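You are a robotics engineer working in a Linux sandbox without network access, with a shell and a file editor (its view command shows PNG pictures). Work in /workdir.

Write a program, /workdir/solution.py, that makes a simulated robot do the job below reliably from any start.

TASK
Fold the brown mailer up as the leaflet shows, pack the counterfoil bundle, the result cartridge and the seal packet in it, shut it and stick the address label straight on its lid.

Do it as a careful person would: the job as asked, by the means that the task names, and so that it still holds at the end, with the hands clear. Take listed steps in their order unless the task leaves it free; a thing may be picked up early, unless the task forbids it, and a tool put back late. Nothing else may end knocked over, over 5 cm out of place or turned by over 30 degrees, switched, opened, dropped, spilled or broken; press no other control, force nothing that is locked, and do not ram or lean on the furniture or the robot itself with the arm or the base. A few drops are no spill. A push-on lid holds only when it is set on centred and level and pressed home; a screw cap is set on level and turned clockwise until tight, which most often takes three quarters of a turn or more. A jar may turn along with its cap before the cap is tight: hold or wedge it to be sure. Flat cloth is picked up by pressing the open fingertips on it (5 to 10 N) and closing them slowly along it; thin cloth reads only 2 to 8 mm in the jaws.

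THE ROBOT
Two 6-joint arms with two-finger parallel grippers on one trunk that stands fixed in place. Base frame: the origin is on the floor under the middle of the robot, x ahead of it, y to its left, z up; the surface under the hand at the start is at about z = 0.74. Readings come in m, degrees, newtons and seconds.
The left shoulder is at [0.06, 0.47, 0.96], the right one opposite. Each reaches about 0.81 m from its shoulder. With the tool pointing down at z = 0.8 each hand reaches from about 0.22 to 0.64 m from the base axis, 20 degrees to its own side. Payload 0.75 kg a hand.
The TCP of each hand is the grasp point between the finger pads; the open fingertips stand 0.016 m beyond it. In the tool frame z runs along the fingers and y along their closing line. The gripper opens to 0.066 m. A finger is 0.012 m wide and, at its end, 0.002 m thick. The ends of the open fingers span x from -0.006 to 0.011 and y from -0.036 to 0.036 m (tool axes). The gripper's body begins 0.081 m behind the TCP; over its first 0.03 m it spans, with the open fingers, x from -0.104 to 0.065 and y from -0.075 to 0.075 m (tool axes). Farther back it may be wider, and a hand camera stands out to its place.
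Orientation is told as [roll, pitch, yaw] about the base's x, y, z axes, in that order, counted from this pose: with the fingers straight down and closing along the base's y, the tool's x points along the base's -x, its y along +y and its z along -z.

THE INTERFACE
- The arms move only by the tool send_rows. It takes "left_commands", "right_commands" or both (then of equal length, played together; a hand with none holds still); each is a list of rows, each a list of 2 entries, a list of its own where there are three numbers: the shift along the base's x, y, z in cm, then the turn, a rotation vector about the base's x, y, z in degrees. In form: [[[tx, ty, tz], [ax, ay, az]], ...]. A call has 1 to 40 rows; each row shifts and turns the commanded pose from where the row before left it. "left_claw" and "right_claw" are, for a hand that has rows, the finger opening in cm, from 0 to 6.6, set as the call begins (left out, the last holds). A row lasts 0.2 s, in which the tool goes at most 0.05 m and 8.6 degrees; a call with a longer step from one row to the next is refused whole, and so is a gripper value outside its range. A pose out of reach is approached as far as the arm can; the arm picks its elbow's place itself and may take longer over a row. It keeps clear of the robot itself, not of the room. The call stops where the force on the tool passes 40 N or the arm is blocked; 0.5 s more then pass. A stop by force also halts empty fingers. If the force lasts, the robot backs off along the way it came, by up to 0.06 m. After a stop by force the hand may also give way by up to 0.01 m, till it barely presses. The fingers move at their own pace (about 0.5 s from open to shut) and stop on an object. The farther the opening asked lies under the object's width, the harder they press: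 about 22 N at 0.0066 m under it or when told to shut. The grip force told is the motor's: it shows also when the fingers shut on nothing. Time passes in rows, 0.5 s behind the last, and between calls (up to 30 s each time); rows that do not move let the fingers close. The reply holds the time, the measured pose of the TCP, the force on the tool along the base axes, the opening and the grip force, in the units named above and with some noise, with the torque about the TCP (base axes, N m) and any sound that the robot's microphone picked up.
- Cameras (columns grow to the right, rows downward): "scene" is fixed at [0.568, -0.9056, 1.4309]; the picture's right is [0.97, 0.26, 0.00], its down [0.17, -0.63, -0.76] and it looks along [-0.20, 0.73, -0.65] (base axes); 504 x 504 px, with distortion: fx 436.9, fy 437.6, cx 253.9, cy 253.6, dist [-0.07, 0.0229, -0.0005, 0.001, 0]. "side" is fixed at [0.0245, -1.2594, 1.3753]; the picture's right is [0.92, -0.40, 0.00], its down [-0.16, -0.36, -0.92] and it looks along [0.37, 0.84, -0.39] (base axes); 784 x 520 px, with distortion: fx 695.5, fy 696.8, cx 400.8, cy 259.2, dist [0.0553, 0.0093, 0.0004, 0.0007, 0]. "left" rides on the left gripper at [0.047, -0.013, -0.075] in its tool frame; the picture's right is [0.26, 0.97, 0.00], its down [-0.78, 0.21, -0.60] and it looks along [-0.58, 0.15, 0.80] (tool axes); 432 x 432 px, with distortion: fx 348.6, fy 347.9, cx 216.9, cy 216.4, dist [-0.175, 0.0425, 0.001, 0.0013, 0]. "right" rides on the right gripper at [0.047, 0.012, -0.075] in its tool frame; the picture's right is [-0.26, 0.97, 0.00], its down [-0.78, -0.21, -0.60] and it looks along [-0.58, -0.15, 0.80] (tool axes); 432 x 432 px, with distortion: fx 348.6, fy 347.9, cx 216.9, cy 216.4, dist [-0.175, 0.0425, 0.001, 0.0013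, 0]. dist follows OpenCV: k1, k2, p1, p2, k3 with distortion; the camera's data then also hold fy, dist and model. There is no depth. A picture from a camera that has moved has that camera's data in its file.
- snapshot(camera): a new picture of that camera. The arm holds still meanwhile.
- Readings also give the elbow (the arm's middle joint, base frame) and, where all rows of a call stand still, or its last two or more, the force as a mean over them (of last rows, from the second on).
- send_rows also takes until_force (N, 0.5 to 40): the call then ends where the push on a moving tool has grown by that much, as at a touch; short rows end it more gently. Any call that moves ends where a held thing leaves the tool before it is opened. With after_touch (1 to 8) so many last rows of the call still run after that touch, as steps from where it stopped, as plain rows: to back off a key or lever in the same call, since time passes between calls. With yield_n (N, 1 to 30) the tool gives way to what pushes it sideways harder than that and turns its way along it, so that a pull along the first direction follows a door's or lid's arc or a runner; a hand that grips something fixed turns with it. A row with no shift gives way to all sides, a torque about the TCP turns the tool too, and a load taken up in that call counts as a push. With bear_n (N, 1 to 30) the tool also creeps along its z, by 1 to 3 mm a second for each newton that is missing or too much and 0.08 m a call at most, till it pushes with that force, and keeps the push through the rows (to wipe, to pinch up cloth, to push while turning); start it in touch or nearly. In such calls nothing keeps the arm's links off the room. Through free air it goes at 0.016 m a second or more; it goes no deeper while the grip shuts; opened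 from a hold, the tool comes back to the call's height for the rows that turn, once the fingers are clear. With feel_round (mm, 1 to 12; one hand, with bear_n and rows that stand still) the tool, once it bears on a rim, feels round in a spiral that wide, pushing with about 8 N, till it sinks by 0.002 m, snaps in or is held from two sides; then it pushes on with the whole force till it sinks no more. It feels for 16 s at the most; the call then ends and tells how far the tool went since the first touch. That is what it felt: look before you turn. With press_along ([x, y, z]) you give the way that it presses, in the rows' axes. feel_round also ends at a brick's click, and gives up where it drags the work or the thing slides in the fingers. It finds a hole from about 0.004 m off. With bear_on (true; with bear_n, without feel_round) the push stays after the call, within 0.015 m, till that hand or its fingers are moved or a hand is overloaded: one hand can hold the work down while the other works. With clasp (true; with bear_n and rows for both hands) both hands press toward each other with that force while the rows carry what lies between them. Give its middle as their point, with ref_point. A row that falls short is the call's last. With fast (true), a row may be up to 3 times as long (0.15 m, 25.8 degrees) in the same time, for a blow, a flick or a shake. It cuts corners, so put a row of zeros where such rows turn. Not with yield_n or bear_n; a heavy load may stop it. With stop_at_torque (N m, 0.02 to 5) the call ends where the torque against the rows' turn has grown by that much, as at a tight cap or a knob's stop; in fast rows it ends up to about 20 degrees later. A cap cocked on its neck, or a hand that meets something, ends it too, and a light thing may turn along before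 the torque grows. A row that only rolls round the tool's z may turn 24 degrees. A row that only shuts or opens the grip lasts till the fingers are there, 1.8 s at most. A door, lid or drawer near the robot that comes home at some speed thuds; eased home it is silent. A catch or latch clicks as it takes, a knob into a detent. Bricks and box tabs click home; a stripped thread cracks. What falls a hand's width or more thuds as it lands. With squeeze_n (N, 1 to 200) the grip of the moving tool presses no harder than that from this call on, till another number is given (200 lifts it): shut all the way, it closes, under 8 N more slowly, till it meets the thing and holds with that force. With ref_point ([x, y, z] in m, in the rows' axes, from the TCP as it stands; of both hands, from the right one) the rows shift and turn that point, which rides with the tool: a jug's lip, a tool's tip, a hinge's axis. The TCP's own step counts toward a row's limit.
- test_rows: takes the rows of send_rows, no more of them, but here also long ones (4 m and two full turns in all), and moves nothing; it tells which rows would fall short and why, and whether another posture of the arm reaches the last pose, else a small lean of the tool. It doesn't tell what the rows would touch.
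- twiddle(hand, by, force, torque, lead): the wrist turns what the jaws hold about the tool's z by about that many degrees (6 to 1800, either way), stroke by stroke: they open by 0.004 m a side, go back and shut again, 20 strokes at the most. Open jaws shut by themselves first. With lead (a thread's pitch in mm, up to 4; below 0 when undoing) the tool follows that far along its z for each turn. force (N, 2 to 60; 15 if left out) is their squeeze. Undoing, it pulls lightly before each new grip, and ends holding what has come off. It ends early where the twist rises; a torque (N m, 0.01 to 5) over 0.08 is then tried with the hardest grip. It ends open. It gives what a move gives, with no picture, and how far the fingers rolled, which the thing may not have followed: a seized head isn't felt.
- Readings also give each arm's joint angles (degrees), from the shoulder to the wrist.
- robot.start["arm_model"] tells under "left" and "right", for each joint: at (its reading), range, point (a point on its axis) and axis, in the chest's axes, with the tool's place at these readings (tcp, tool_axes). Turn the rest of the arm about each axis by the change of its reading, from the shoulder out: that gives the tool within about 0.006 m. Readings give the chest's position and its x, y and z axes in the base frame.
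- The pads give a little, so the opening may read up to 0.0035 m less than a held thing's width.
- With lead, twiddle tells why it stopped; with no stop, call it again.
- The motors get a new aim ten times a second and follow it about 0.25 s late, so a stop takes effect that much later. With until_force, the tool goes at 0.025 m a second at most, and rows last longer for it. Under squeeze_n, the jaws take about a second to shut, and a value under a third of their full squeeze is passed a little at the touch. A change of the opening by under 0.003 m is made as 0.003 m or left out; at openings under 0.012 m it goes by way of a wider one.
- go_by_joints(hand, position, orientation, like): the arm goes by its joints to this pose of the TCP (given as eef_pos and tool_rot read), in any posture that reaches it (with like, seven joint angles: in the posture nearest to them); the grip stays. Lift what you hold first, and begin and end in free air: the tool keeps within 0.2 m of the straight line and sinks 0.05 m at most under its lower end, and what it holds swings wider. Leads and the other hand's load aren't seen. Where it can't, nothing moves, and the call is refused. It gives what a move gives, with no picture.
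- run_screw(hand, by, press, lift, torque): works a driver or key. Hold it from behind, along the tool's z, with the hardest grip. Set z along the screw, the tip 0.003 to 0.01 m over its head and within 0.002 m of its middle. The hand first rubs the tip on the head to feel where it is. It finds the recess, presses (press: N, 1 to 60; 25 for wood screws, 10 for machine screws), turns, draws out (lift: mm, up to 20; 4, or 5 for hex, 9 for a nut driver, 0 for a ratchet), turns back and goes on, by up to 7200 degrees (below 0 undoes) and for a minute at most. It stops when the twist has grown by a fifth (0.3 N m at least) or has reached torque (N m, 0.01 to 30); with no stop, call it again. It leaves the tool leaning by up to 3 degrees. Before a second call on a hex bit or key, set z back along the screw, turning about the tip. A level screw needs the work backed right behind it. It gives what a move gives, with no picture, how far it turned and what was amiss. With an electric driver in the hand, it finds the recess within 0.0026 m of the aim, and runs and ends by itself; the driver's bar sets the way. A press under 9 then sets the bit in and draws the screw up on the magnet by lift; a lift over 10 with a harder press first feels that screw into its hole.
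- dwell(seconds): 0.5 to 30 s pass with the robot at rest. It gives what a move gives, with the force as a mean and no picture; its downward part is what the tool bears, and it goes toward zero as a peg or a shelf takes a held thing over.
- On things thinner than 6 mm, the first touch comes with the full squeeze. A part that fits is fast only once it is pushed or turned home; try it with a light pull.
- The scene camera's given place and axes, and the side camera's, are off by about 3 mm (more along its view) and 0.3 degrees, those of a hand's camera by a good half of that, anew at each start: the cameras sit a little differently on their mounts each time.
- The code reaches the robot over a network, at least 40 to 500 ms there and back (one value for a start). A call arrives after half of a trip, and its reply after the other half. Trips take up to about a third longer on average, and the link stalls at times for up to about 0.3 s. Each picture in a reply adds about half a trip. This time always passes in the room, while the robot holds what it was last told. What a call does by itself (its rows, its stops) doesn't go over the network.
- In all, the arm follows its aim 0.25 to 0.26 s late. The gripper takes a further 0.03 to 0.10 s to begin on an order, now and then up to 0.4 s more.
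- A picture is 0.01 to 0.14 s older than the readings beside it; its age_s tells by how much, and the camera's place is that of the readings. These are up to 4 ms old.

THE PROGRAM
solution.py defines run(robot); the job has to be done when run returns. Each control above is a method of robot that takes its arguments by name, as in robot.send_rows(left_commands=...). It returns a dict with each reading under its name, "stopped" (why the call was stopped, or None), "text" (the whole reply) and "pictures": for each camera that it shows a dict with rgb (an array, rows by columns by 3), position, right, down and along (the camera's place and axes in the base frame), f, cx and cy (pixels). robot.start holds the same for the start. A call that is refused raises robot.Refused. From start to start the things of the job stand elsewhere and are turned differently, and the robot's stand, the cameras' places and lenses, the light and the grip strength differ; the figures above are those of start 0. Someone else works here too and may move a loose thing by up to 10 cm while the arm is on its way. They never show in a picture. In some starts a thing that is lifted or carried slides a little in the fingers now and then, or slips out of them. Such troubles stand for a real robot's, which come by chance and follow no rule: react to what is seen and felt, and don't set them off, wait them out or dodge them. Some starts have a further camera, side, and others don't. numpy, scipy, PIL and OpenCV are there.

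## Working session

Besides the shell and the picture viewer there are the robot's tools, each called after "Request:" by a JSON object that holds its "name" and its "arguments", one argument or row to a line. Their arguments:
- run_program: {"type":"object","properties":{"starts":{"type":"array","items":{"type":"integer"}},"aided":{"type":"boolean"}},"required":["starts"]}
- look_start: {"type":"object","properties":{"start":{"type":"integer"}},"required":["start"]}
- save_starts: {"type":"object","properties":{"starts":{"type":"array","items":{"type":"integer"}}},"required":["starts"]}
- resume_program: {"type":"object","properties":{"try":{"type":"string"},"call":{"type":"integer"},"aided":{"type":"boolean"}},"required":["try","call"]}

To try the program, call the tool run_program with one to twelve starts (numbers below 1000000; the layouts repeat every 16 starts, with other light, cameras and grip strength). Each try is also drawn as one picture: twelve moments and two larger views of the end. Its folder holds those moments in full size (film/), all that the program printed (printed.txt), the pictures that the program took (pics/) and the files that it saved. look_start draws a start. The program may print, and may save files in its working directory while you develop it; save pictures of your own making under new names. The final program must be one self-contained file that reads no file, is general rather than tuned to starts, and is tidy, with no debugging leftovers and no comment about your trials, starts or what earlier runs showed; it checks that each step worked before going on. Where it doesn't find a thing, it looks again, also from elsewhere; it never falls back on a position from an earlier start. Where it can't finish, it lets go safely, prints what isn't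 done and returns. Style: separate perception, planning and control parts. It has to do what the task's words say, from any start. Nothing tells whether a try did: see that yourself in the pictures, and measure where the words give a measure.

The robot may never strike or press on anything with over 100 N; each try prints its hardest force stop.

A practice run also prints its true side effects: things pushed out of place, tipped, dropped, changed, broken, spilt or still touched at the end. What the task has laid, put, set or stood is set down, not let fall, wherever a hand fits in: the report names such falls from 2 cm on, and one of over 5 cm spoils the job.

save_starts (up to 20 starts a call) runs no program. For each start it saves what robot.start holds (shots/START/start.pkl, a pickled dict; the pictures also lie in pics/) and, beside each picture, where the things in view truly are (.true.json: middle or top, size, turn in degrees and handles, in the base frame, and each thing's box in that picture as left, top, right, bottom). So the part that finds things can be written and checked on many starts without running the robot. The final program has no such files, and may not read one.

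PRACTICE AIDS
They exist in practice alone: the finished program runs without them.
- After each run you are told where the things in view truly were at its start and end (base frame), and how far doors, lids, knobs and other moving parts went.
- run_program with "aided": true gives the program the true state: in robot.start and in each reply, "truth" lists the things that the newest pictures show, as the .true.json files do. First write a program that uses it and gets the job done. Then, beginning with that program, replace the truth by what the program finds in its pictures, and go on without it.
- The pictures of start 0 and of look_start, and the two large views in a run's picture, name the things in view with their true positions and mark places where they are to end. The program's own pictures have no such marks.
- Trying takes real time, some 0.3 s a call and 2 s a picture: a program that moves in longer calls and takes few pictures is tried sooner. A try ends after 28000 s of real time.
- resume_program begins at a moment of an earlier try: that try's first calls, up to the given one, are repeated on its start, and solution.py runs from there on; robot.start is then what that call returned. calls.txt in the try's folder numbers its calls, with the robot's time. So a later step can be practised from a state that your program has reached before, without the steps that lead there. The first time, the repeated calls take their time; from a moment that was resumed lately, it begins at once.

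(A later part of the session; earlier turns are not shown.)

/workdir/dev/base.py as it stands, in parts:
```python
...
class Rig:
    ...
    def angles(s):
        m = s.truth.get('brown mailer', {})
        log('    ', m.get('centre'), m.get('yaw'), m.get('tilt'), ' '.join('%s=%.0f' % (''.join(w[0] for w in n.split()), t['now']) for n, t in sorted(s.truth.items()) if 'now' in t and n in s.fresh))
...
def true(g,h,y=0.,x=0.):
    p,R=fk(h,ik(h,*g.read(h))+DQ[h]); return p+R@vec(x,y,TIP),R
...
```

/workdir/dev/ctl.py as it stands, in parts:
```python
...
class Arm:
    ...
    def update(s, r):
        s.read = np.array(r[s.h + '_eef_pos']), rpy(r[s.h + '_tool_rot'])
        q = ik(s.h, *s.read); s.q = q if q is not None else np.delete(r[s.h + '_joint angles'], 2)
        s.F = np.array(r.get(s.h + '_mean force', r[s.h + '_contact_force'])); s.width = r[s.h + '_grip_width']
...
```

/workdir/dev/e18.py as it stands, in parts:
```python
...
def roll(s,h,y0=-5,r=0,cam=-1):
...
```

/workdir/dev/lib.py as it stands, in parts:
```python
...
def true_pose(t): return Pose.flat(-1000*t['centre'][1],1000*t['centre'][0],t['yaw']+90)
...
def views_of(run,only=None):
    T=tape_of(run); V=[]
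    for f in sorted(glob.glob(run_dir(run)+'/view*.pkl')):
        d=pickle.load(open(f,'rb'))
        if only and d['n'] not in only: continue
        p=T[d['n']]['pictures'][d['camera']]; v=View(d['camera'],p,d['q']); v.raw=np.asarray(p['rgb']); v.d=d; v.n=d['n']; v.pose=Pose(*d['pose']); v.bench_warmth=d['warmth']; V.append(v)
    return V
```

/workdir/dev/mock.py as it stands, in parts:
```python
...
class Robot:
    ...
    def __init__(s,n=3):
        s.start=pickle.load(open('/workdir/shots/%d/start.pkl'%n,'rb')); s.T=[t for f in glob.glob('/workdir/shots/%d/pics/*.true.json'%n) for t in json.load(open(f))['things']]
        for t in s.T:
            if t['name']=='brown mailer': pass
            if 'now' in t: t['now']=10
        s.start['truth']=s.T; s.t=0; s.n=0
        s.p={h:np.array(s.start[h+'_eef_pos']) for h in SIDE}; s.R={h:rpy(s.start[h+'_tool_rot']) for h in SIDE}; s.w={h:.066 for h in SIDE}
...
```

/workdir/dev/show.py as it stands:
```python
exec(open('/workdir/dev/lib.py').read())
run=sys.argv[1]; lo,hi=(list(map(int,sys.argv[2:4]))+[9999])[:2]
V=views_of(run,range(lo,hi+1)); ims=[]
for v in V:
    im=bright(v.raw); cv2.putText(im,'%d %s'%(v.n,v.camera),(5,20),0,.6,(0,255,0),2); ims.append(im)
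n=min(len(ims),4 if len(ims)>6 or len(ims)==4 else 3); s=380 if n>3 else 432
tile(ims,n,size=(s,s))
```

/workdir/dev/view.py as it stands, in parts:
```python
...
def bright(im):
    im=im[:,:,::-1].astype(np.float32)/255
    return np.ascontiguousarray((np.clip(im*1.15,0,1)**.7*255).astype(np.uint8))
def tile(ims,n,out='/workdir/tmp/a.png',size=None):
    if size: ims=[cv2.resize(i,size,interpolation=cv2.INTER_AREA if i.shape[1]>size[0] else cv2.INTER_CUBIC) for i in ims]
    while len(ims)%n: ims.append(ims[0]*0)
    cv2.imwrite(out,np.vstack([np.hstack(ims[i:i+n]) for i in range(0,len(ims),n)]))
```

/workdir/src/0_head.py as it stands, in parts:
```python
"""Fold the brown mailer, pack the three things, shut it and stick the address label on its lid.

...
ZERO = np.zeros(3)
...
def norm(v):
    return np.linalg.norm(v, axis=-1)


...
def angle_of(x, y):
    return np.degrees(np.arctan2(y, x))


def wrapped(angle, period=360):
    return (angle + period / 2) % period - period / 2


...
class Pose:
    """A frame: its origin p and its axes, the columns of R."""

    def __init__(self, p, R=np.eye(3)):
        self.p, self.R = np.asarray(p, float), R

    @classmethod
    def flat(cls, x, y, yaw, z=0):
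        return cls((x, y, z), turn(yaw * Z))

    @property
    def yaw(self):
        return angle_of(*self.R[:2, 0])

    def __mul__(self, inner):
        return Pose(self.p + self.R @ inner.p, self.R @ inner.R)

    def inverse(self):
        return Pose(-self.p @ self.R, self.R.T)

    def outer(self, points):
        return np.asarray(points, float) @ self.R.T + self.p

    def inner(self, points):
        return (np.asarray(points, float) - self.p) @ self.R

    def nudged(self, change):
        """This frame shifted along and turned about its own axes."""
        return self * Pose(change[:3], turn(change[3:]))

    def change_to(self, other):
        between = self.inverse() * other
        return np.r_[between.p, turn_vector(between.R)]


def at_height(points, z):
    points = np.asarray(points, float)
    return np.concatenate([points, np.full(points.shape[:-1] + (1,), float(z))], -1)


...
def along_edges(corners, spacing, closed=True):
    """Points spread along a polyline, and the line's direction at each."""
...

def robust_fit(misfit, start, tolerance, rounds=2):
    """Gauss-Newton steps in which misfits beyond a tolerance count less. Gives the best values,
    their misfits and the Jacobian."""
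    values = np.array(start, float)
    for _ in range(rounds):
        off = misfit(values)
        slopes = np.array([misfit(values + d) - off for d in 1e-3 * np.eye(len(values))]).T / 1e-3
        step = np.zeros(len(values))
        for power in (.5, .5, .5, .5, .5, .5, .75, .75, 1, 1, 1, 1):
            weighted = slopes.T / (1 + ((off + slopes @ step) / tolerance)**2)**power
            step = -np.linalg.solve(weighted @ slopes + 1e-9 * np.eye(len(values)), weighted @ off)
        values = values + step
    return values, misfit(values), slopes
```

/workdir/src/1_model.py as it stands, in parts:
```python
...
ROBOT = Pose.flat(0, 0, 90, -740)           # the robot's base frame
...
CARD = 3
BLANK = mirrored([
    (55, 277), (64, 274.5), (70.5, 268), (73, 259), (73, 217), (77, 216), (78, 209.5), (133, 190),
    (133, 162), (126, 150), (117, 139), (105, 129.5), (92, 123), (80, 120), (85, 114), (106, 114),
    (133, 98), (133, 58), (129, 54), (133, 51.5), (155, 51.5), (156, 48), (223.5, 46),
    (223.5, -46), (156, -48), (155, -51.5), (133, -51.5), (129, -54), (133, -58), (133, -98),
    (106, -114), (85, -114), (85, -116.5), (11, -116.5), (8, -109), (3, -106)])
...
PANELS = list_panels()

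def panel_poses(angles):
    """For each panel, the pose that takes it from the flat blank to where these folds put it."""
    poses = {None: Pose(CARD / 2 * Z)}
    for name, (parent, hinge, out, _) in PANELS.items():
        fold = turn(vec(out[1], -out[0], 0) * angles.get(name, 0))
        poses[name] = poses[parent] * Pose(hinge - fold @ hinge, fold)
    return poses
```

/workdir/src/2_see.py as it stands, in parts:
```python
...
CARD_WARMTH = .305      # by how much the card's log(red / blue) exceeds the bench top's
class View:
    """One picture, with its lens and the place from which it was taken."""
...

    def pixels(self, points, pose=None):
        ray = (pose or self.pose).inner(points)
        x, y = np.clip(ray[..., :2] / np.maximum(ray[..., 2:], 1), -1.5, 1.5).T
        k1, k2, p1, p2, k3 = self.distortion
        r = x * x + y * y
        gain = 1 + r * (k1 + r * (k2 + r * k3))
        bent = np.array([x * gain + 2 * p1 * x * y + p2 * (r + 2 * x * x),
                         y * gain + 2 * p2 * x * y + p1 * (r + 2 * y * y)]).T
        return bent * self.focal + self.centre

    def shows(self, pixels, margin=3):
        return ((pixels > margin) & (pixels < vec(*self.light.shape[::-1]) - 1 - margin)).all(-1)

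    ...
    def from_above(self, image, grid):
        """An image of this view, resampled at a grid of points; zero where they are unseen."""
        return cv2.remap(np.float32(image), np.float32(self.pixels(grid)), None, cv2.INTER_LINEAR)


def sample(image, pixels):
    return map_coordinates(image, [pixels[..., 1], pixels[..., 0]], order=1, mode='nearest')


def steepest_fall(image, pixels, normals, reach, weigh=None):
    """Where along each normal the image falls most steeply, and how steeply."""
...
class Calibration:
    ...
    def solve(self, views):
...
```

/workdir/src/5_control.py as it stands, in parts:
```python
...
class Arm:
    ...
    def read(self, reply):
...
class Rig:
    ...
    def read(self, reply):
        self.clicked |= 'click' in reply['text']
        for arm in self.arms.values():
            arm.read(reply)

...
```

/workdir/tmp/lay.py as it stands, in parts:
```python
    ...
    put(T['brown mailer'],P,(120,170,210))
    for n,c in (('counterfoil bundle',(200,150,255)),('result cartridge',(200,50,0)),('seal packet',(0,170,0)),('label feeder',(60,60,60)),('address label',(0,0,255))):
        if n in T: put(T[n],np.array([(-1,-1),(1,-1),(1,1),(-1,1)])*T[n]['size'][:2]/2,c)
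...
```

View /workdir/tmp/a.png

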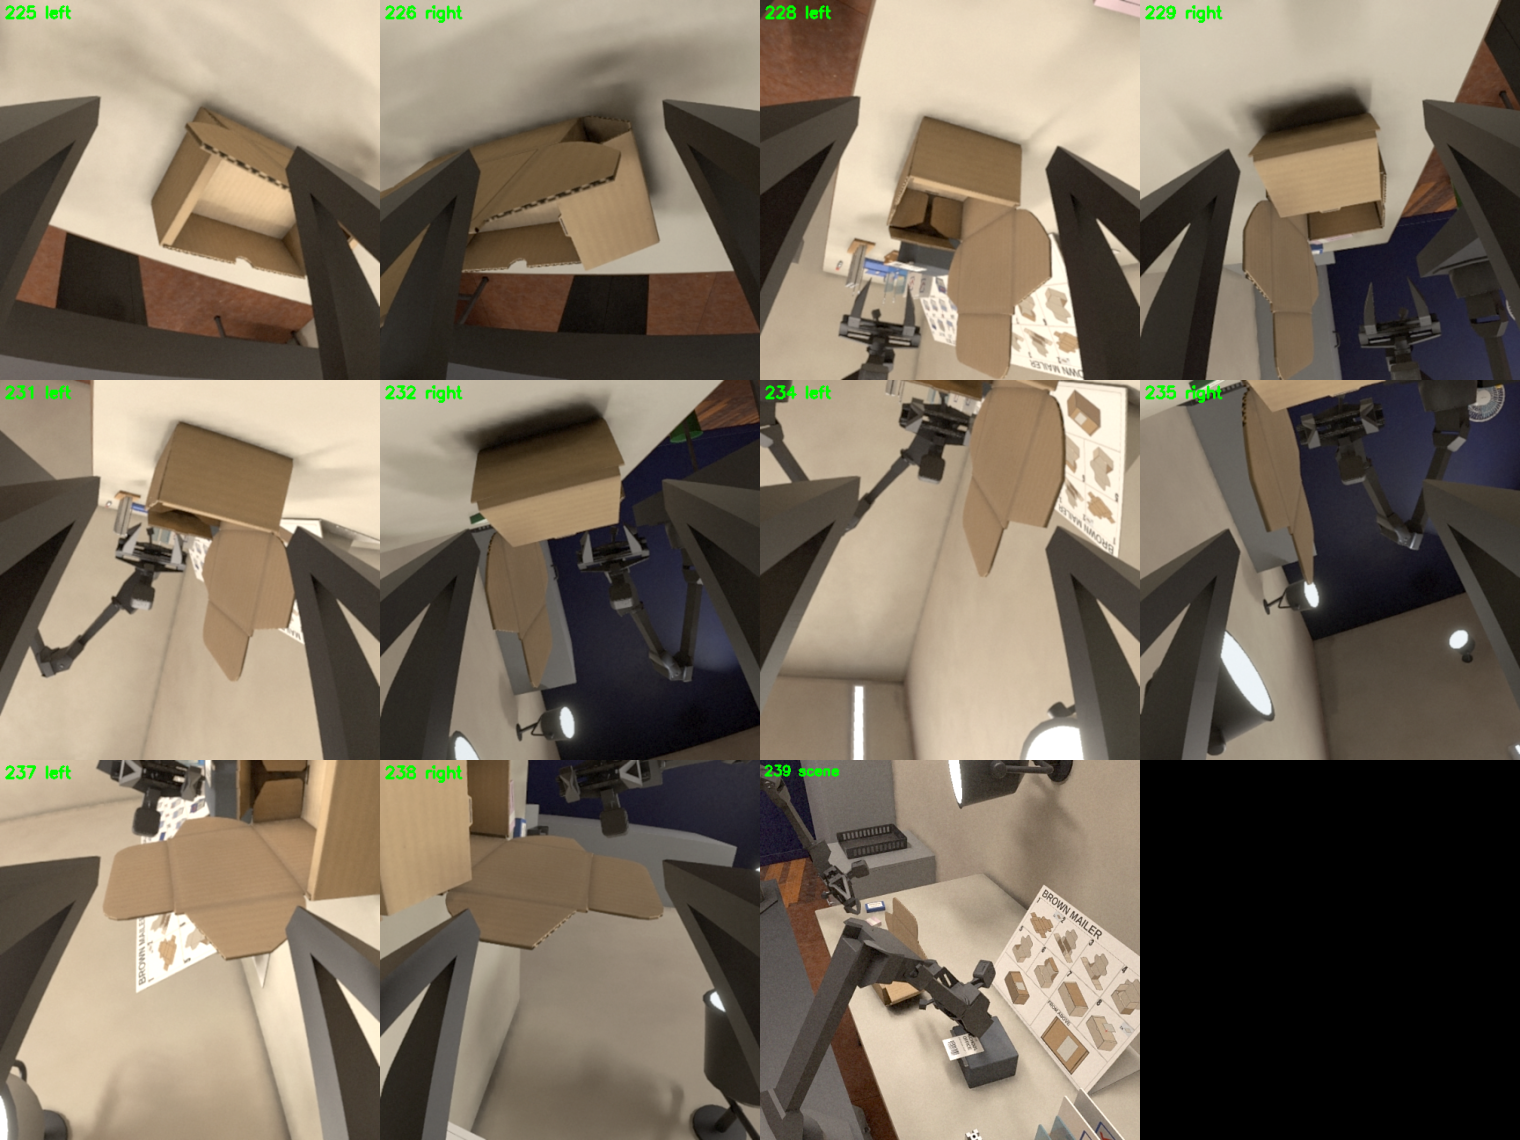

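```bash
cd /workdir && cat >> dev/lib.py <<'E'
def true_state(v):
    T=v.d['truth']; P=true_pose(T['brown mailer']); ang={n:t['now'] for n,t in T.items() if 'now' in t}
    for n in sorted(T,key=lambda n:n in v.d['fresh']):
        t=T[n]
        if n.endswith(' ear'):
            k=n.split()[1]+' wall'
            if k in v.d['fresh']: continue
            u=(ROBOT.R@t['axis'])@P.R; u*=np.sign(u[2]+1e-9); a=angle_of(u[1]*(1 if k[0]=='b' else -1),u[2])%180; ang[k]=a if a<175 else a-180
    return Pose(v.d['shift'])*P,ang
def draw_model(im,v,place,ang,col=(0,255,0)):
    F=panel_poses(ang)
    for n,p in PANELS.items():
        o=np.array(p.outline,float); pts=np.vstack([np.linspace(a,b,8) for a,b in zip(o,np.roll(o,-1,0))])
        cv2.polylines(im,[np.int32(16*v.pixels((place*F[n]).outer(at_height(pts,0))))],True,col,1,cv2.LINE_AA,4)
    return im
E
cat dev/view.py; cat > tmp/t.py <<'E'
exec(open('/workdir/dev/lib.py').read())
V=views_of('053',(225,228,229,231)); ims=[]
for v in V: ims.append(draw_model(bright(v.raw),v,*true_state(v)))
for v in V:
    e=(v.warmth-v.bench_warmth)/CARD_WARMTH; ims.append(cv2.applyColorMap(np.uint8(np.clip((e+.5)/3.5,0,1)*255),cv2.COLORMAP_TURBO)[...,::-1].copy())
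tile(ims,4,size=(400,400))
E
python3 tmp/t.py
```

```text
import sys,glob,pickle,cv2,numpy as np
def shots(run):
    d=glob.glob('/workdir/runs/%03d_*'%int(run))[0]
    return [pickle.load(open(f,'rb')) for f in sorted(glob.glob(d+'/shot*.pkl'))]
def bright(im):
    im=im[:,:,::-1].astype(np.float32)/255
    return np.ascontiguousarray((np.clip(im*1.15,0,1)**.7*255).astype(np.uint8))
def tile(ims,n,out='/workdir/tmp/a.png',size=None):
    if size: ims=[cv2.resize(i,size,interpolation=cv2.INTER_AREA if i.shape[1]>size[0] else cv2.INTER_CUBIC) for i in ims]
    while len(ims)%n: ims.append(ims[0]*0)
    cv2.imwrite(out,np.vstack([np.hstack(ims[i:i+n]) for i in range(0,len(ims),n)]))
```

View /workdir/tmp/a.png

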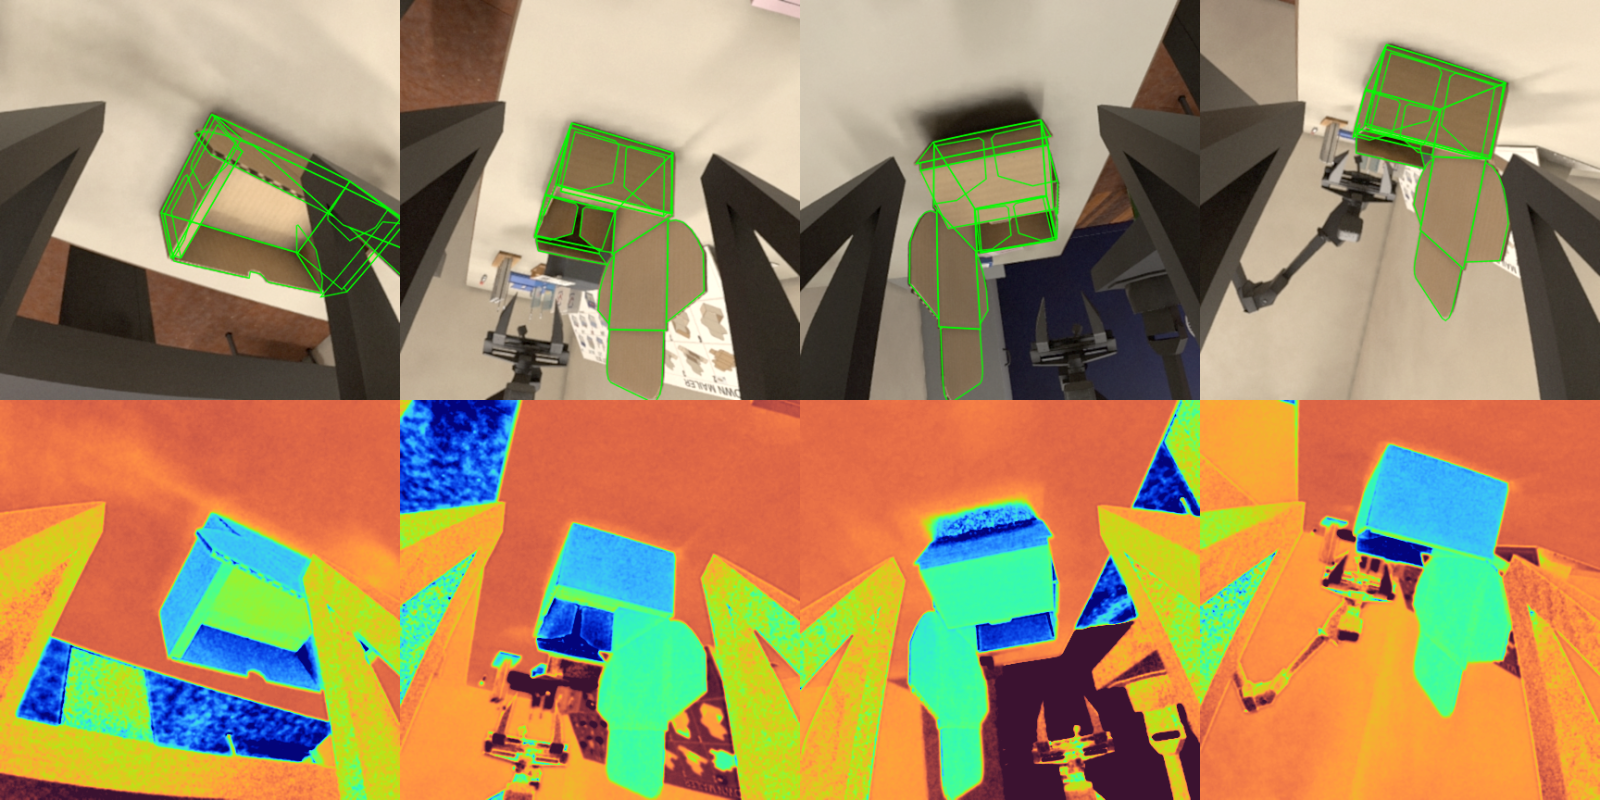

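```bash
cd /workdir && python3 dev/show.py 052 55 160; grep lift_edge runs/052*/log.txt | cut -c1-120 | awk 'NR%1==0' | grep -v '|R.*|L\||L.*|R' | grep '=' ; sed -n 1,3p runs/053*/calls.txt; ls -la --time-style=full-iso runs/053*/ | head -8
```

```text
39 lift_edge |L -45,-81,32 e0,-4,-8 F2,-11,-5 w66 | bw=1 fw=17 box=0,404,0
44 lift_edge |L -46,-77,36 e-1,-5,-10 F1,-10,-4 w66 | fw=25
68 lift_edge |L -95,73,35 e-1,2,-1 F-5,0,-2 w66 | lbe=31 box=1,379,-1
80 lift_edge |R 110,72,19 e1,-2,-2 F0,1,2 w66 | box=1,380,-1
83 lift_edge |R 93,74,37 e0,2,0 F3,3,-2 w66 | rbe=34 box=1,381,0
108 lift_edge |R 197,9,9 e1,-1,2 F7,-9,16 w66 | box=2,382,0
110 lift_edge |R 175,10,62 e-1,0,0 F3,2,-2 w66 | riw=24 row=2 rwt=20
135 lift_edge |L -173,9,61 e3,-1,0 F-4,0,-2 w66 | liw=17 lwt=29
1 0.8 s go_by_joints
2 1.6 s go_by_joints
3 4.1 s send_rows
total 29260
drwxr-xr-x  4 agent agent     4096 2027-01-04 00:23:39.054718936 +0000 .
drwxr-xr-x 63 agent agent     4096 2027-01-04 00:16:02.230699667 +0000 ..
-rw-r--r--  1 agent agent     5051 1970-01-01 00:00:00.000000000 +0000 calls.txt
drwxr-xr-x  2 agent agent     4096 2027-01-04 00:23:38.998718933 +0000 film
-rw-r--r--  1 agent agent   977664 1970-01-01 00:00:00.000000000 +0000 film.png
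-rw-r--r--  1 agent agent     4938 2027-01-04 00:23:25.970718384 +0000 log.txt
drwxr-xr-x  2 agent agent     4096 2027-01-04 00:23:26.422645335 +0000 pics
```

View /workdir/tmp/a.png

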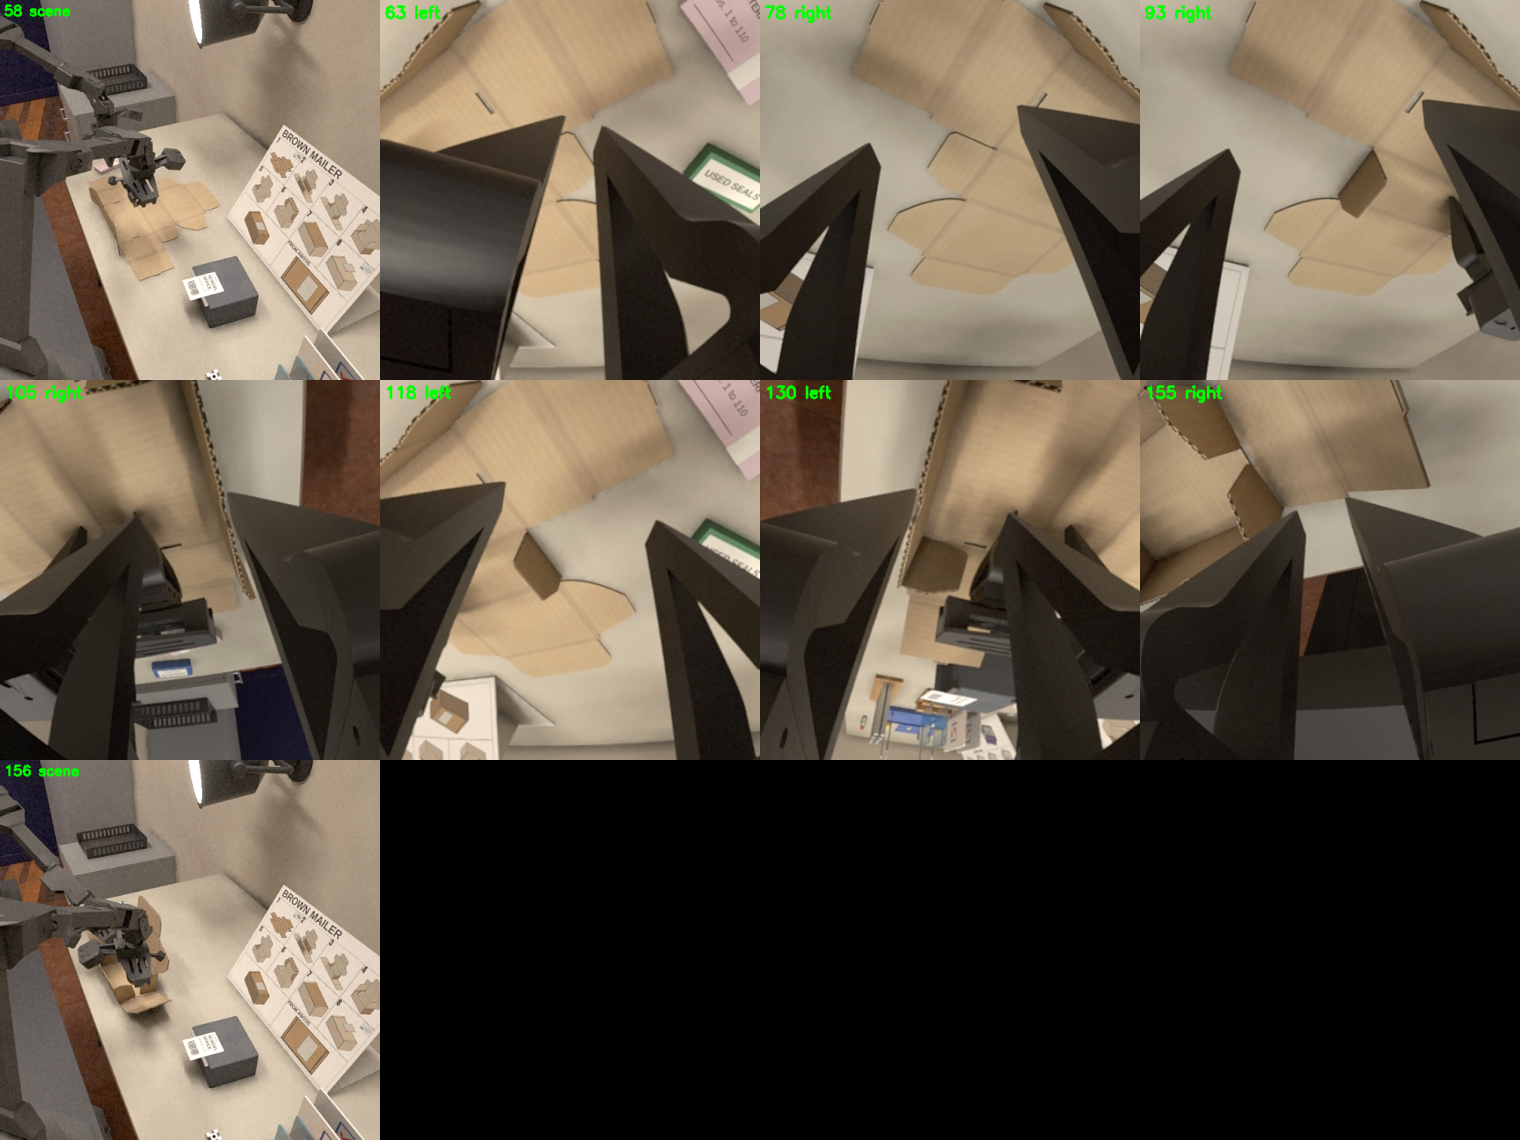

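```bash
cd /workdir && cat > src/3_track.py <<'E'
# --------------------------------------------------------------------------------------------
# Perception: the mailer at any stage of folding, by its outline
# --------------------------------------------------------------------------------------------

CORNERS = {name: np.vstack([at_height(panel.outline, z) for z in (-CARD / 2, CARD / 2)])
           for name, panel in PANELS.items()}
RIMS = {name: along_edges(at_height(panel.outline, 0), 3.4) for name, panel in PANELS.items()}
SHRINK = 3


def filled(shape, outlines):
    image = np.zeros(shape, np.uint8)
    for pixels in outlines:
        cv2.fillConvexPoly(image, cv2.convexHull(np.int32(16 * pixels)), 1, shift=4)
    return image


class MailerFit:
    """Fits the mailer's place and folds to pictures. The doubts say how far each fold may be from
    what is expected; the values are changes, in units of these doubts."""

    def __init__(self, views, place, angles, doubts):
        self.views, self.names = views, list(doubts)
        self.expected = np.r_[place.p[:2], place.yaw, [angles[name] for name in doubts]]
        self.doubts = np.r_[12, 12, 5, list(doubts.values())]
        self.place, self.angles, self.agreement = place, dict(angles), 0
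        self.evidence = [view.card_evidence[::SHRINK, ::SHRINK] for view in views]

    def poses(self, values):
        x, y, yaw, *angles = self.expected + self.doubts * values[:len(self.doubts)]
        self.place = Pose.flat(x, y, yaw)
        self.angles.update(zip(self.names, angles))
        return panel_poses(self.angles, self.place)

    def overlap(self, values):
        poses = self.poses(values)
        corners = [poses[name].outer(points) for name, points in CORNERS.items()]
        ends = np.cumsum([len(points) for points in corners])[:-1]
        return sum((seen * filled(seen.shape, np.split(view.pixels(np.vstack(corners)) / SHRINK, ends))).sum()
                   for view, seen in zip(self.views, self.evidence)) - 6 * values[3:] @ values[3:]

    def climb(self, values, steps):
        for step in steps:
            for way in np.eye(len(values)):
                values = max((values + k * step * way for k in (0, -1, 1, -2, 2)), key=self.overlap)
        return values

    def outline(self, view, poses):
        """For each panel, the points of its rim that bound the mailer in a picture; and the
        picture's outward direction at these."""
        rims = {}
        for name, (points, ways) in RIMS.items():
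            camera = poses[name].inverse() * view.pose
            normals = view.normals(points, ways, camera) * np.sign(camera.p[2])
            thick = view.pixels(points + Z, camera) - view.pixels(points, camera)
            points = points + np.outer(np.sign((thick * normals).sum(1)), CARD / 2 * Z)
            rims[name] = points, view.pixels(points, camera), normals
        covered = filled(view.light.shape, [pixels for _, pixels, _ in rims.values()])
        free = {name: view.shows(pixels) & (sample(covered, pixels + 3 * normals) == 0)
                for name, (_, pixels, normals) in rims.items()}
        return ({name: rims[name][0][free[name]] for name in rims},
                np.vstack([rims[name][2][free[name]] for name in rims]))

    def refine(self, values):
        """Moves the outline onto the pictures' edges; each camera may shift a little."""
        values = np.r_[values, np.zeros(3 * len(self.views))]
        for reach in (9, 6, 4, 3):
            outlines = [self.outline(view, self.poses(values)) for view in self.views]

            def pixels(values):
                poses, shifts = self.poses(values), values[len(self.doubts):].reshape(-1, 3)
                return [view.pixels(np.vstack([poses[name].outer(rim[name]) for name in rim]) + shift)
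                        for view, (rim, _), shift in zip(self.views, outlines, shifts)]

            edges = [(*steepest_fall(view.brownness, at, normals, reach), normals,
                      sample(np.float32(view.lit), at + 3 * normals) > .5)
                     for view, at, (_, normals) in zip(self.views, pixels(values), outlines)]
            found, fall, normals, lit = (np.concatenate(part) for part in zip(*edges))

            def misfit(values):
                return ((np.vstack(pixels(values)) - found) * normals).sum(1) * (fall > 1.2) / 3

            values, off, _ = robust_fit(misfit, values, reach / 12, restraint=1)
        agree = (fall > 1.2) & (abs(off) < .5)
        self.agreement = agree.sum() / max((lit | agree).sum(), 100)
        return self

    def near(self):
        return self.refine(self.climb(np.zeros(len(self.doubts)), (1, .6, .4, .2, .1)))

    def far(self):
        """Searches the surroundings of the expected place first."""
        grid = np.mgrid[-12:12.1:2, -12:12.1:2, -9:9.1:3].reshape(3, -1).T
        starts = sorted(np.c_[grid, np.zeros((len(grid), len(self.names)))], key=self.overlap)[-4:]
        return self.refine(max((self.climb(start, (1, .6, .4, .2, .1)) for start in starts),
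                               key=self.overlap))


E
python3 - <<'E'
import re
p='/workdir/src/0_head.py'; s=open(p).read()
s=s.replace('''def robust_fit(misfit, start, tolerance, rounds=2):
    """Gauss-Newton steps in which misfits beyond a tolerance count less. Gives the best values,
    their misfits and the Jacobian."""
    values = np.array(start, float)
    for _ in range(rounds):''','''def robust_fit(misfit, start, tolerance, restraint=1e-9):
    """Gauss-Newton steps in which misfits beyond a tolerance count less, and a restraint draws
    the values to zero. Gives the best values, their misfits and the Jacobian."""
    values = np.array(start, float)
    for _ in range(2):''')
s=s.replace('''            step = -np.linalg.solve(weighted @ slopes + 1e-9 * np.eye(len(values)), weighted @ off)''','''            step = -np.linalg.solve(weighted @ slopes + restraint * np.eye(len(values)),
                                    weighted @ off + restraint * values)''')
open(p,'w').write(s)
p='/workdir/src/1_model.py'; s=open(p).read()
s=s.replace('''def panel_poses(angles):''','''def panel_poses(angles, place=Pose(ZERO)):''').replace("poses = {None: Pose(CARD / 2 * Z)}","poses = {None: place * Pose(CARD / 2 * Z)}")
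open(p,'w').write(s)
p='/workdir/src/2_see.py'; s=open(p).read()
s=s.replace('''    def pixels(self, points''','''    @property
    def card_evidence(self):
        """Positive on card, lit or shaded, negative on other lit things, and nothing in the dark."""
        excess = (self.warmth - self.bench_warmth) / CARD_WARMTH
        strong = self.brownness > .1 * np.percentile(self.light, 80)
        return np.interp(excess, (.4, .8, 2.2, 3), (-1, 1, 1, 0)) * (self.lit | strong)

    def pixels(self, points''')
open(p,'w').write(s)
E
cat > tmp/t.py <<'E'
exec(open('/workdir/dev/lib.py').read())
for n,p in PANELS.items():
    o=np.array(p.outline,float); a=(o[:,0]*np.roll(o[:,1],-1)-o[:,1]*np.roll(o[:,0],-1)).sum()
    if a>0: print('ccw',n)
V={v.n:v for v in views_of('053',(63,78,93,118,155,191,225,226,228,229,231,232))}; ims=[]; rng=np.random.default_rng(0)
for g in ((63,),(78,),(93,),(118,),(155,),(191,),(225,226),(228,229),(228,),(229,),(231,232)):
    vs=[V[n] for n in g]; P,ang=true_state(vs[-1]); ang={n:ang.get(n,0) for n in PANELS}
    doubts={n:4 for n,a in ang.items() if abs(a)>2}
    for k in range(2):
        P0=P*Pose.flat(*rng.normal(0,1,3)*((6,6,2) if k==0 else (50,50,12))); a0={n:a+(rng.normal(0,3) if n in doubts else 0) for n,a in ang.items()}
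        t=time.time(); F=MailerFit(vs,P0,a0,doubts); F=F.near() if k==0 else F.far(); d=P.inverse()*F.place
        print(g,'%.1fs'%(time.time()-t),d.p[:2].round(1),round(d.yaw,1),'ag %.2f'%F.agreement,' '.join('%s%+.0f'%(''.join(w[0] for w in n.split()),F.angles[n]-ang[n]) for n in doubts if 'ear' not in n) if k==0 else '')
    if g not in ((228,),(229,)):
        for v in vs: ims.append(draw_model(bright(v.raw),v,F.place,F.angles))
tile(ims,4,size=(330,330))
E
python3 tmp/t.py
```

```text
(63,) 0.1s [ 0.3 -0.2] -0.5 ag 0.73 fw+1
(63,) 0.9s [1.1 0.8] -0.4 ag 0.76 
(78,) 0.1s [0.5 0.3] -0.1 ag 0.89 fw+0
(78,) 0.9s [1.2 0. ] -0.0 ag 0.90 
(93,) 0.2s [0.1 1.5] -0.3 ag 0.89 fw+0
(93,) 1.0s [0.2 1.8] -0.3 ag 0.92 
(118,) 0.2s [0.3 0. ] -0.5 ag 0.86 fw+1 row+1 rwt-4 riw-0
(118,) 1.1s [ 0.4 -0.7] -0.6 ag 0.86 
(155,) 0.3s [-0.4  0.2] -0.5 ag 0.78 fw+2 bw-0 low+2 lwt+3 liw-2 row+0 rwt+1 riw-1
(155,) 1.4s [0.6 0.3] -0.2 ag 0.86 
(191,) 0.3s [ 0.7 -1.4] -0.5 ag 0.95 fw+1 bw-4 low+2 lwt-1 liw-3 row-2 rwt+2 riw-7
(191,) 1.3s [ 1.  -2.4] -0.6 ag 0.96 
(225, 226) 0.4s [-0.   0.3] -0.5 ag 0.98 fw-0 bw+0 low-1 lwt+2 liw+5 row-7 rwt+5 riw-6
(225, 226) 1.9s [0.4 0.5] -0.5 ag 0.96 
(228, 229) 0.4s [-0.2  0.1] -0.5 ag 0.91 fw+0 bw-0 low-3 lwt-2 liw-1 row-1 rwt-4 riw+5
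(228, 229) 1.9s [0.  0.3] -0.5 ag 0.92 
(228,) 0.3s [0.4 0.1] -0.8 ag 0.95 fw-0 bw-0 low-4 lwt+3 liw-0 row-2 rwt+0 riw+0
(228,) 1.4s [0.6 0.1] -0.7 ag 0.95 
(229,) 0.3s [-0.1 -0.1] -0.3 ag 0.92 fw+0 bw-0 low-4 lwt-2 liw+2 row-1 rwt-1 riw-2
(229,) 1.4s [-1.8 -0.6] -0.3 ag 0.92 
(231, 232) 0.4s [0.1 0.4] -0.6 ag 0.90 fw-0 bw-0 low-3 lwt+3 liw-3 row-4 rwt+2 riw-1
(231, 232) 1.9s [1.2 0.4] -0.6 ag 0.90 
```

```bash
cd /workdir && cat > tmp/t.py <<'E'
exec(open('/workdir/dev/lib.py').read())
V={v.n:v for v in views_of('053',(225,226,228,229,231,232,234,235,237,238))}; ims=[]
P,ang=true_state(V[229]); ang={n:ang.get(n,0) for n in PANELS}; print({n:round(a,1) for n,a in ang.items() if a})
acc={}
for n,v in V.items():
    F=MailerFit([v],P*Pose.flat(0,0,-.5),ang,{}); poses=F.poses(np.zeros(3)); rim,normals=F.outline(v,poses)
    pts=np.vstack([poses[k].outer(rim[k]) for k in rim]); names=[(k,p) for k in rim for p in rim[k]]
    pose=v.pose
    for reach in (12,8,6):
        found,fall=steepest_fall(v.brownness,v.pixels(pts,pose),normals,reach)
        mis=lambda c:((v.pixels(pts,pose.nudged(c))-found)*normals).sum(1)*(fall>1.2)/3
        c,off,_=robust_fit(mis,np.zeros(6),reach/12,.3); pose=pose.nudged(c)
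    tip=v.d['tips'][v.camera][0]
    print(n,v.camera,v.pose.change_to(pose).round(1),'tip moves',(pose.outer(v.pose.inner(tip))-tip).round(1))
    dist=norm(pts-pose.p)
    for (k,p),o,f,d in zip(names,off,fall,dist):
        if f>2:
            i=np.argmin(norm(RIMS[k][0][:,:2]-p[:2])); acc.setdefault((k,tuple(RIMS[k][1][i,:2].round(1)),p[2]),[]).append(-o*3*d/348)
for k,x in sorted(acc.items()):
    if len(x)>25: print(k[0],np.array(k[1]),k[2],len(x),round(np.median(x),1))
E
python3 tmp/t.py
```

```text
{'front wall': np.float64(88.3), 'back wall': np.float64(87.1), 'left front ear': 89.4, 'left back ear': 89.4, 'left lid wing': 0.1, 'left outer wall': 89.6, 'left wall top': 81.0, 'left inner wall': 98.3, 'right front ear': 89.6, 'right back ear': 88.8, 'right outer wall': 48.1, 'right wall top': 39.9, 'right inner wall': 66.0}
225 left [ 0.  -0.8  1.1 -0.3  0.1  0. ] tip moves [ 0.6 -0.  -1.1]
226 right [ 0.4  0.3  0.6  0.  -0.1 -0. ] tip moves [-0.1 -0.5 -0.4]
228 left [-2.2 -1.8 -0.2 -0.3  0.3 -0.1] tip moves [ 0.1 -1.9 -0.8]
229 right [ 1.  -0.8  0.4 -0.1 -0.1 -0.1] tip moves [-0.2 -0.9 -0.6]
231 left [-2.8 -2.8  0.1 -0.5  0.3 -0.1] tip moves [ 1.1 -2.4 -1.4]
232 right [ 0.3 -3.7  1.8 -0.8 -0.   0.1] tip moves [-2.3 -0.8 -1.9]
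234 left [-2.  -1.7 -1.3 -0.4  0.3  0.1] tip moves [-0.2 -1.9 -1.1]
235 right [ 1.4 -1.6 -0.6 -0.4 -0.3 -0. ] tip moves [-0.  -1.  -0.9]
237 left [-2.7 -3.  -5.8 -0.7  0.6 -0.4] tip moves [-2.5 -5.4  1.6]
238 right [ 1.3 -1.6 -3.6 -0.4 -0.2  0. ] tip moves [ 2.5 -2.6  0.8]
back wall [-1.  0.] -1.5 61 -0.7
back wall [0. 1.] -1.5 73 -0.1
base [-1.  0.] -1.5 101 0.7
base [0. 1.] -1.5 87 -0.1
base [1. 0.] -1.5 63 0.6
front wall [-1.  0.] -1.5 132 -0.1
front wall [ 0. -1.] -1.5 65 -0.2
front wall [1. 0.] -1.5 100 -0.6
left back ear [ 0. -1.] -1.5 66 0.7
left inner wall [ 0. -1.] 1.5 48 1.2
left lid wing [0. 1.] -1.5 32 -0.1
left lid wing [0. 1.] 1.5 34 0.0
left lid wing [0.9 0.3] -1.5 51 -0.0
left lid wing [0.9 0.3] 1.5 83 0.4
left outer wall [ 0. -1.] -1.5 88 0.2
left outer wall [0. 1.] -1.5 53 0.4
left outer wall [1. 0.] -1.5 62 0.8
left wall top [ 0. -1.] -1.5 50 -0.8
right front ear [0. 1.] -1.5 52 1.2
right inner wall [-1. -0.] -1.5 65 -0.1
right inner wall [ 0. -1.] -1.5 131 0.1
right inner wall [ 1. -0.] -1.5 26 0.6
right inner wall [ 1. -0.] 1.5 48 -0.7
right lid wing [ 0. -1.] -1.5 30 -0.1
right lid wing [ 0. -1.] 1.5 32 -0.5
right lid wing [ 0.9 -0.3] -1.5 51 0.2
right lid wing [ 0.9 -0.3] 1.5 79 0.5
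right outer wall [-1.  0.] -1.5 74 0.8
right outer wall [ 0. -1.] -1.5 28 -0.0
right outer wall [1. 0.] -1.5 29 0.9
right wall top [0. 1.] -1.5 27 -0.3
tuck flap [ 0. -1.] -1.5 47 -0.5
tuck flap [ 0. -1.] 1.5 48 -0.6
tuck flap [0. 1.] -1.5 47 -0.6
tuck flap [0. 1.] 1.5 51 -0.0
tuck flap [1. 0.] 1.5 240 -0.4
```

```bash
cd /workdir
cat > tmp/t.py <<'E'
exec(open('/workdir/dev/lib.py').read())
ims=[]
for n in range(16):
    T={t['name']:t for f in glob.glob('/workdir/shots/%d/pics/*.true.json'%n) for t in json.load(open(f))['things']}
    S=pickle.load(open('/workdir/shots/%d/start.pkl'%n,'rb')); v=View('scene',S['pictures']['scene'])
    g=np.stack(np.meshgrid(np.arange(-620,580,3.),np.arange(900,90,-3.)),-1)
    im=bright(v.from_above(np.asarray(S['pictures']['scene']['rgb']),at_height(g,0)))
    px=lambda P:np.int32(np.c_[(P[:,0]+620)/3,(900-P[:,1])/3]*16)
    cv2.polylines(im,[px(Pose.flat(0,403,0).outer(at_height(BLANK,0)))],True,(0,255,255),1,cv2.LINE_AA,4)
    cv2.polylines(im,[px(true_pose(T['brown mailer']).outer(at_height(BLANK,0)))],True,(0,0,255),1,cv2.LINE_AA,4)
    o='%d'%n
    for k,c in (('counterfoil bundle',(255,0,255)),('result cartridge',(255,0,0)),('seal packet',(0,200,0)),('address label',(0,0,0))):
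        if k in T:
            t=T[k]; a,b=np.array(t['size'][:2])*500; P=true_pose(t); cv2.polylines(im,[px(P.outer([(a,b,0),(-a,b,0),(-a,-b,0),(a,-b,0)]))],True,c,2,cv2.LINE_AA,4); o+=' %s %d,%d,%d'%(k[0],*P.p[:2],wrapped(P.yaw,180))
    print(o)
    cv2.putText(im,str(n),(5,20),0,.7,(0,255,0),2); ims.append(im)
tile(ims,4)
E
python3 tmp/t.py
```

```text
0 c -123,543,-5 r -241,469,-3 s -299,573,-89 a 409,398,5
1 c -205,519,65 r -190,379,82 s -73,498,21 a 432,290,-18
2 c -84,423,-35 r -256,385,73 s -144,530,81 a 406,420,14
3 c -277,413,-75 r -382,472,80 s -241,528,-52 a 353,430,-9
4 c -482,297,-31 r -362,515,-52 s -476,553,-11 a 284,508,-4
5 c -414,525,13 r -373,375,57 s -316,640,39 a 371,471,30
6 c -127,336,-23 r -159,465,32 s 58,500,67 a 461,385,-13
7 c -312,581,-78 r -177,469,39 s -180,589,46 a 364,233,-35
8 c -135,583,-43 r -187,342,-46 s -134,476,-48 a 480,341,23
9 c -168,337,-75 r -259,635,-20 s -151,549,-32 a 419,555,-10
10 c -283,254,12 r -350,361,17 s -249,476,-80 a 392,409,-3
11 c -277,432,-3 r -323,317,38 s -314,530,-85 a 252,593,28
12 c -389,440,84 r -313,270,-36 s -235,560,42 a 373,505,20
13 c -366,442,16 r -377,280,-49 s -278,563,-37 a 289,520,37
14 c -395,278,-5 r -463,574,-32 s -476,475,2 a 224,422,-21
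15 c -215,602,-53 r -295,462,-61 s -326,322,-20 a 379,487,-2
```

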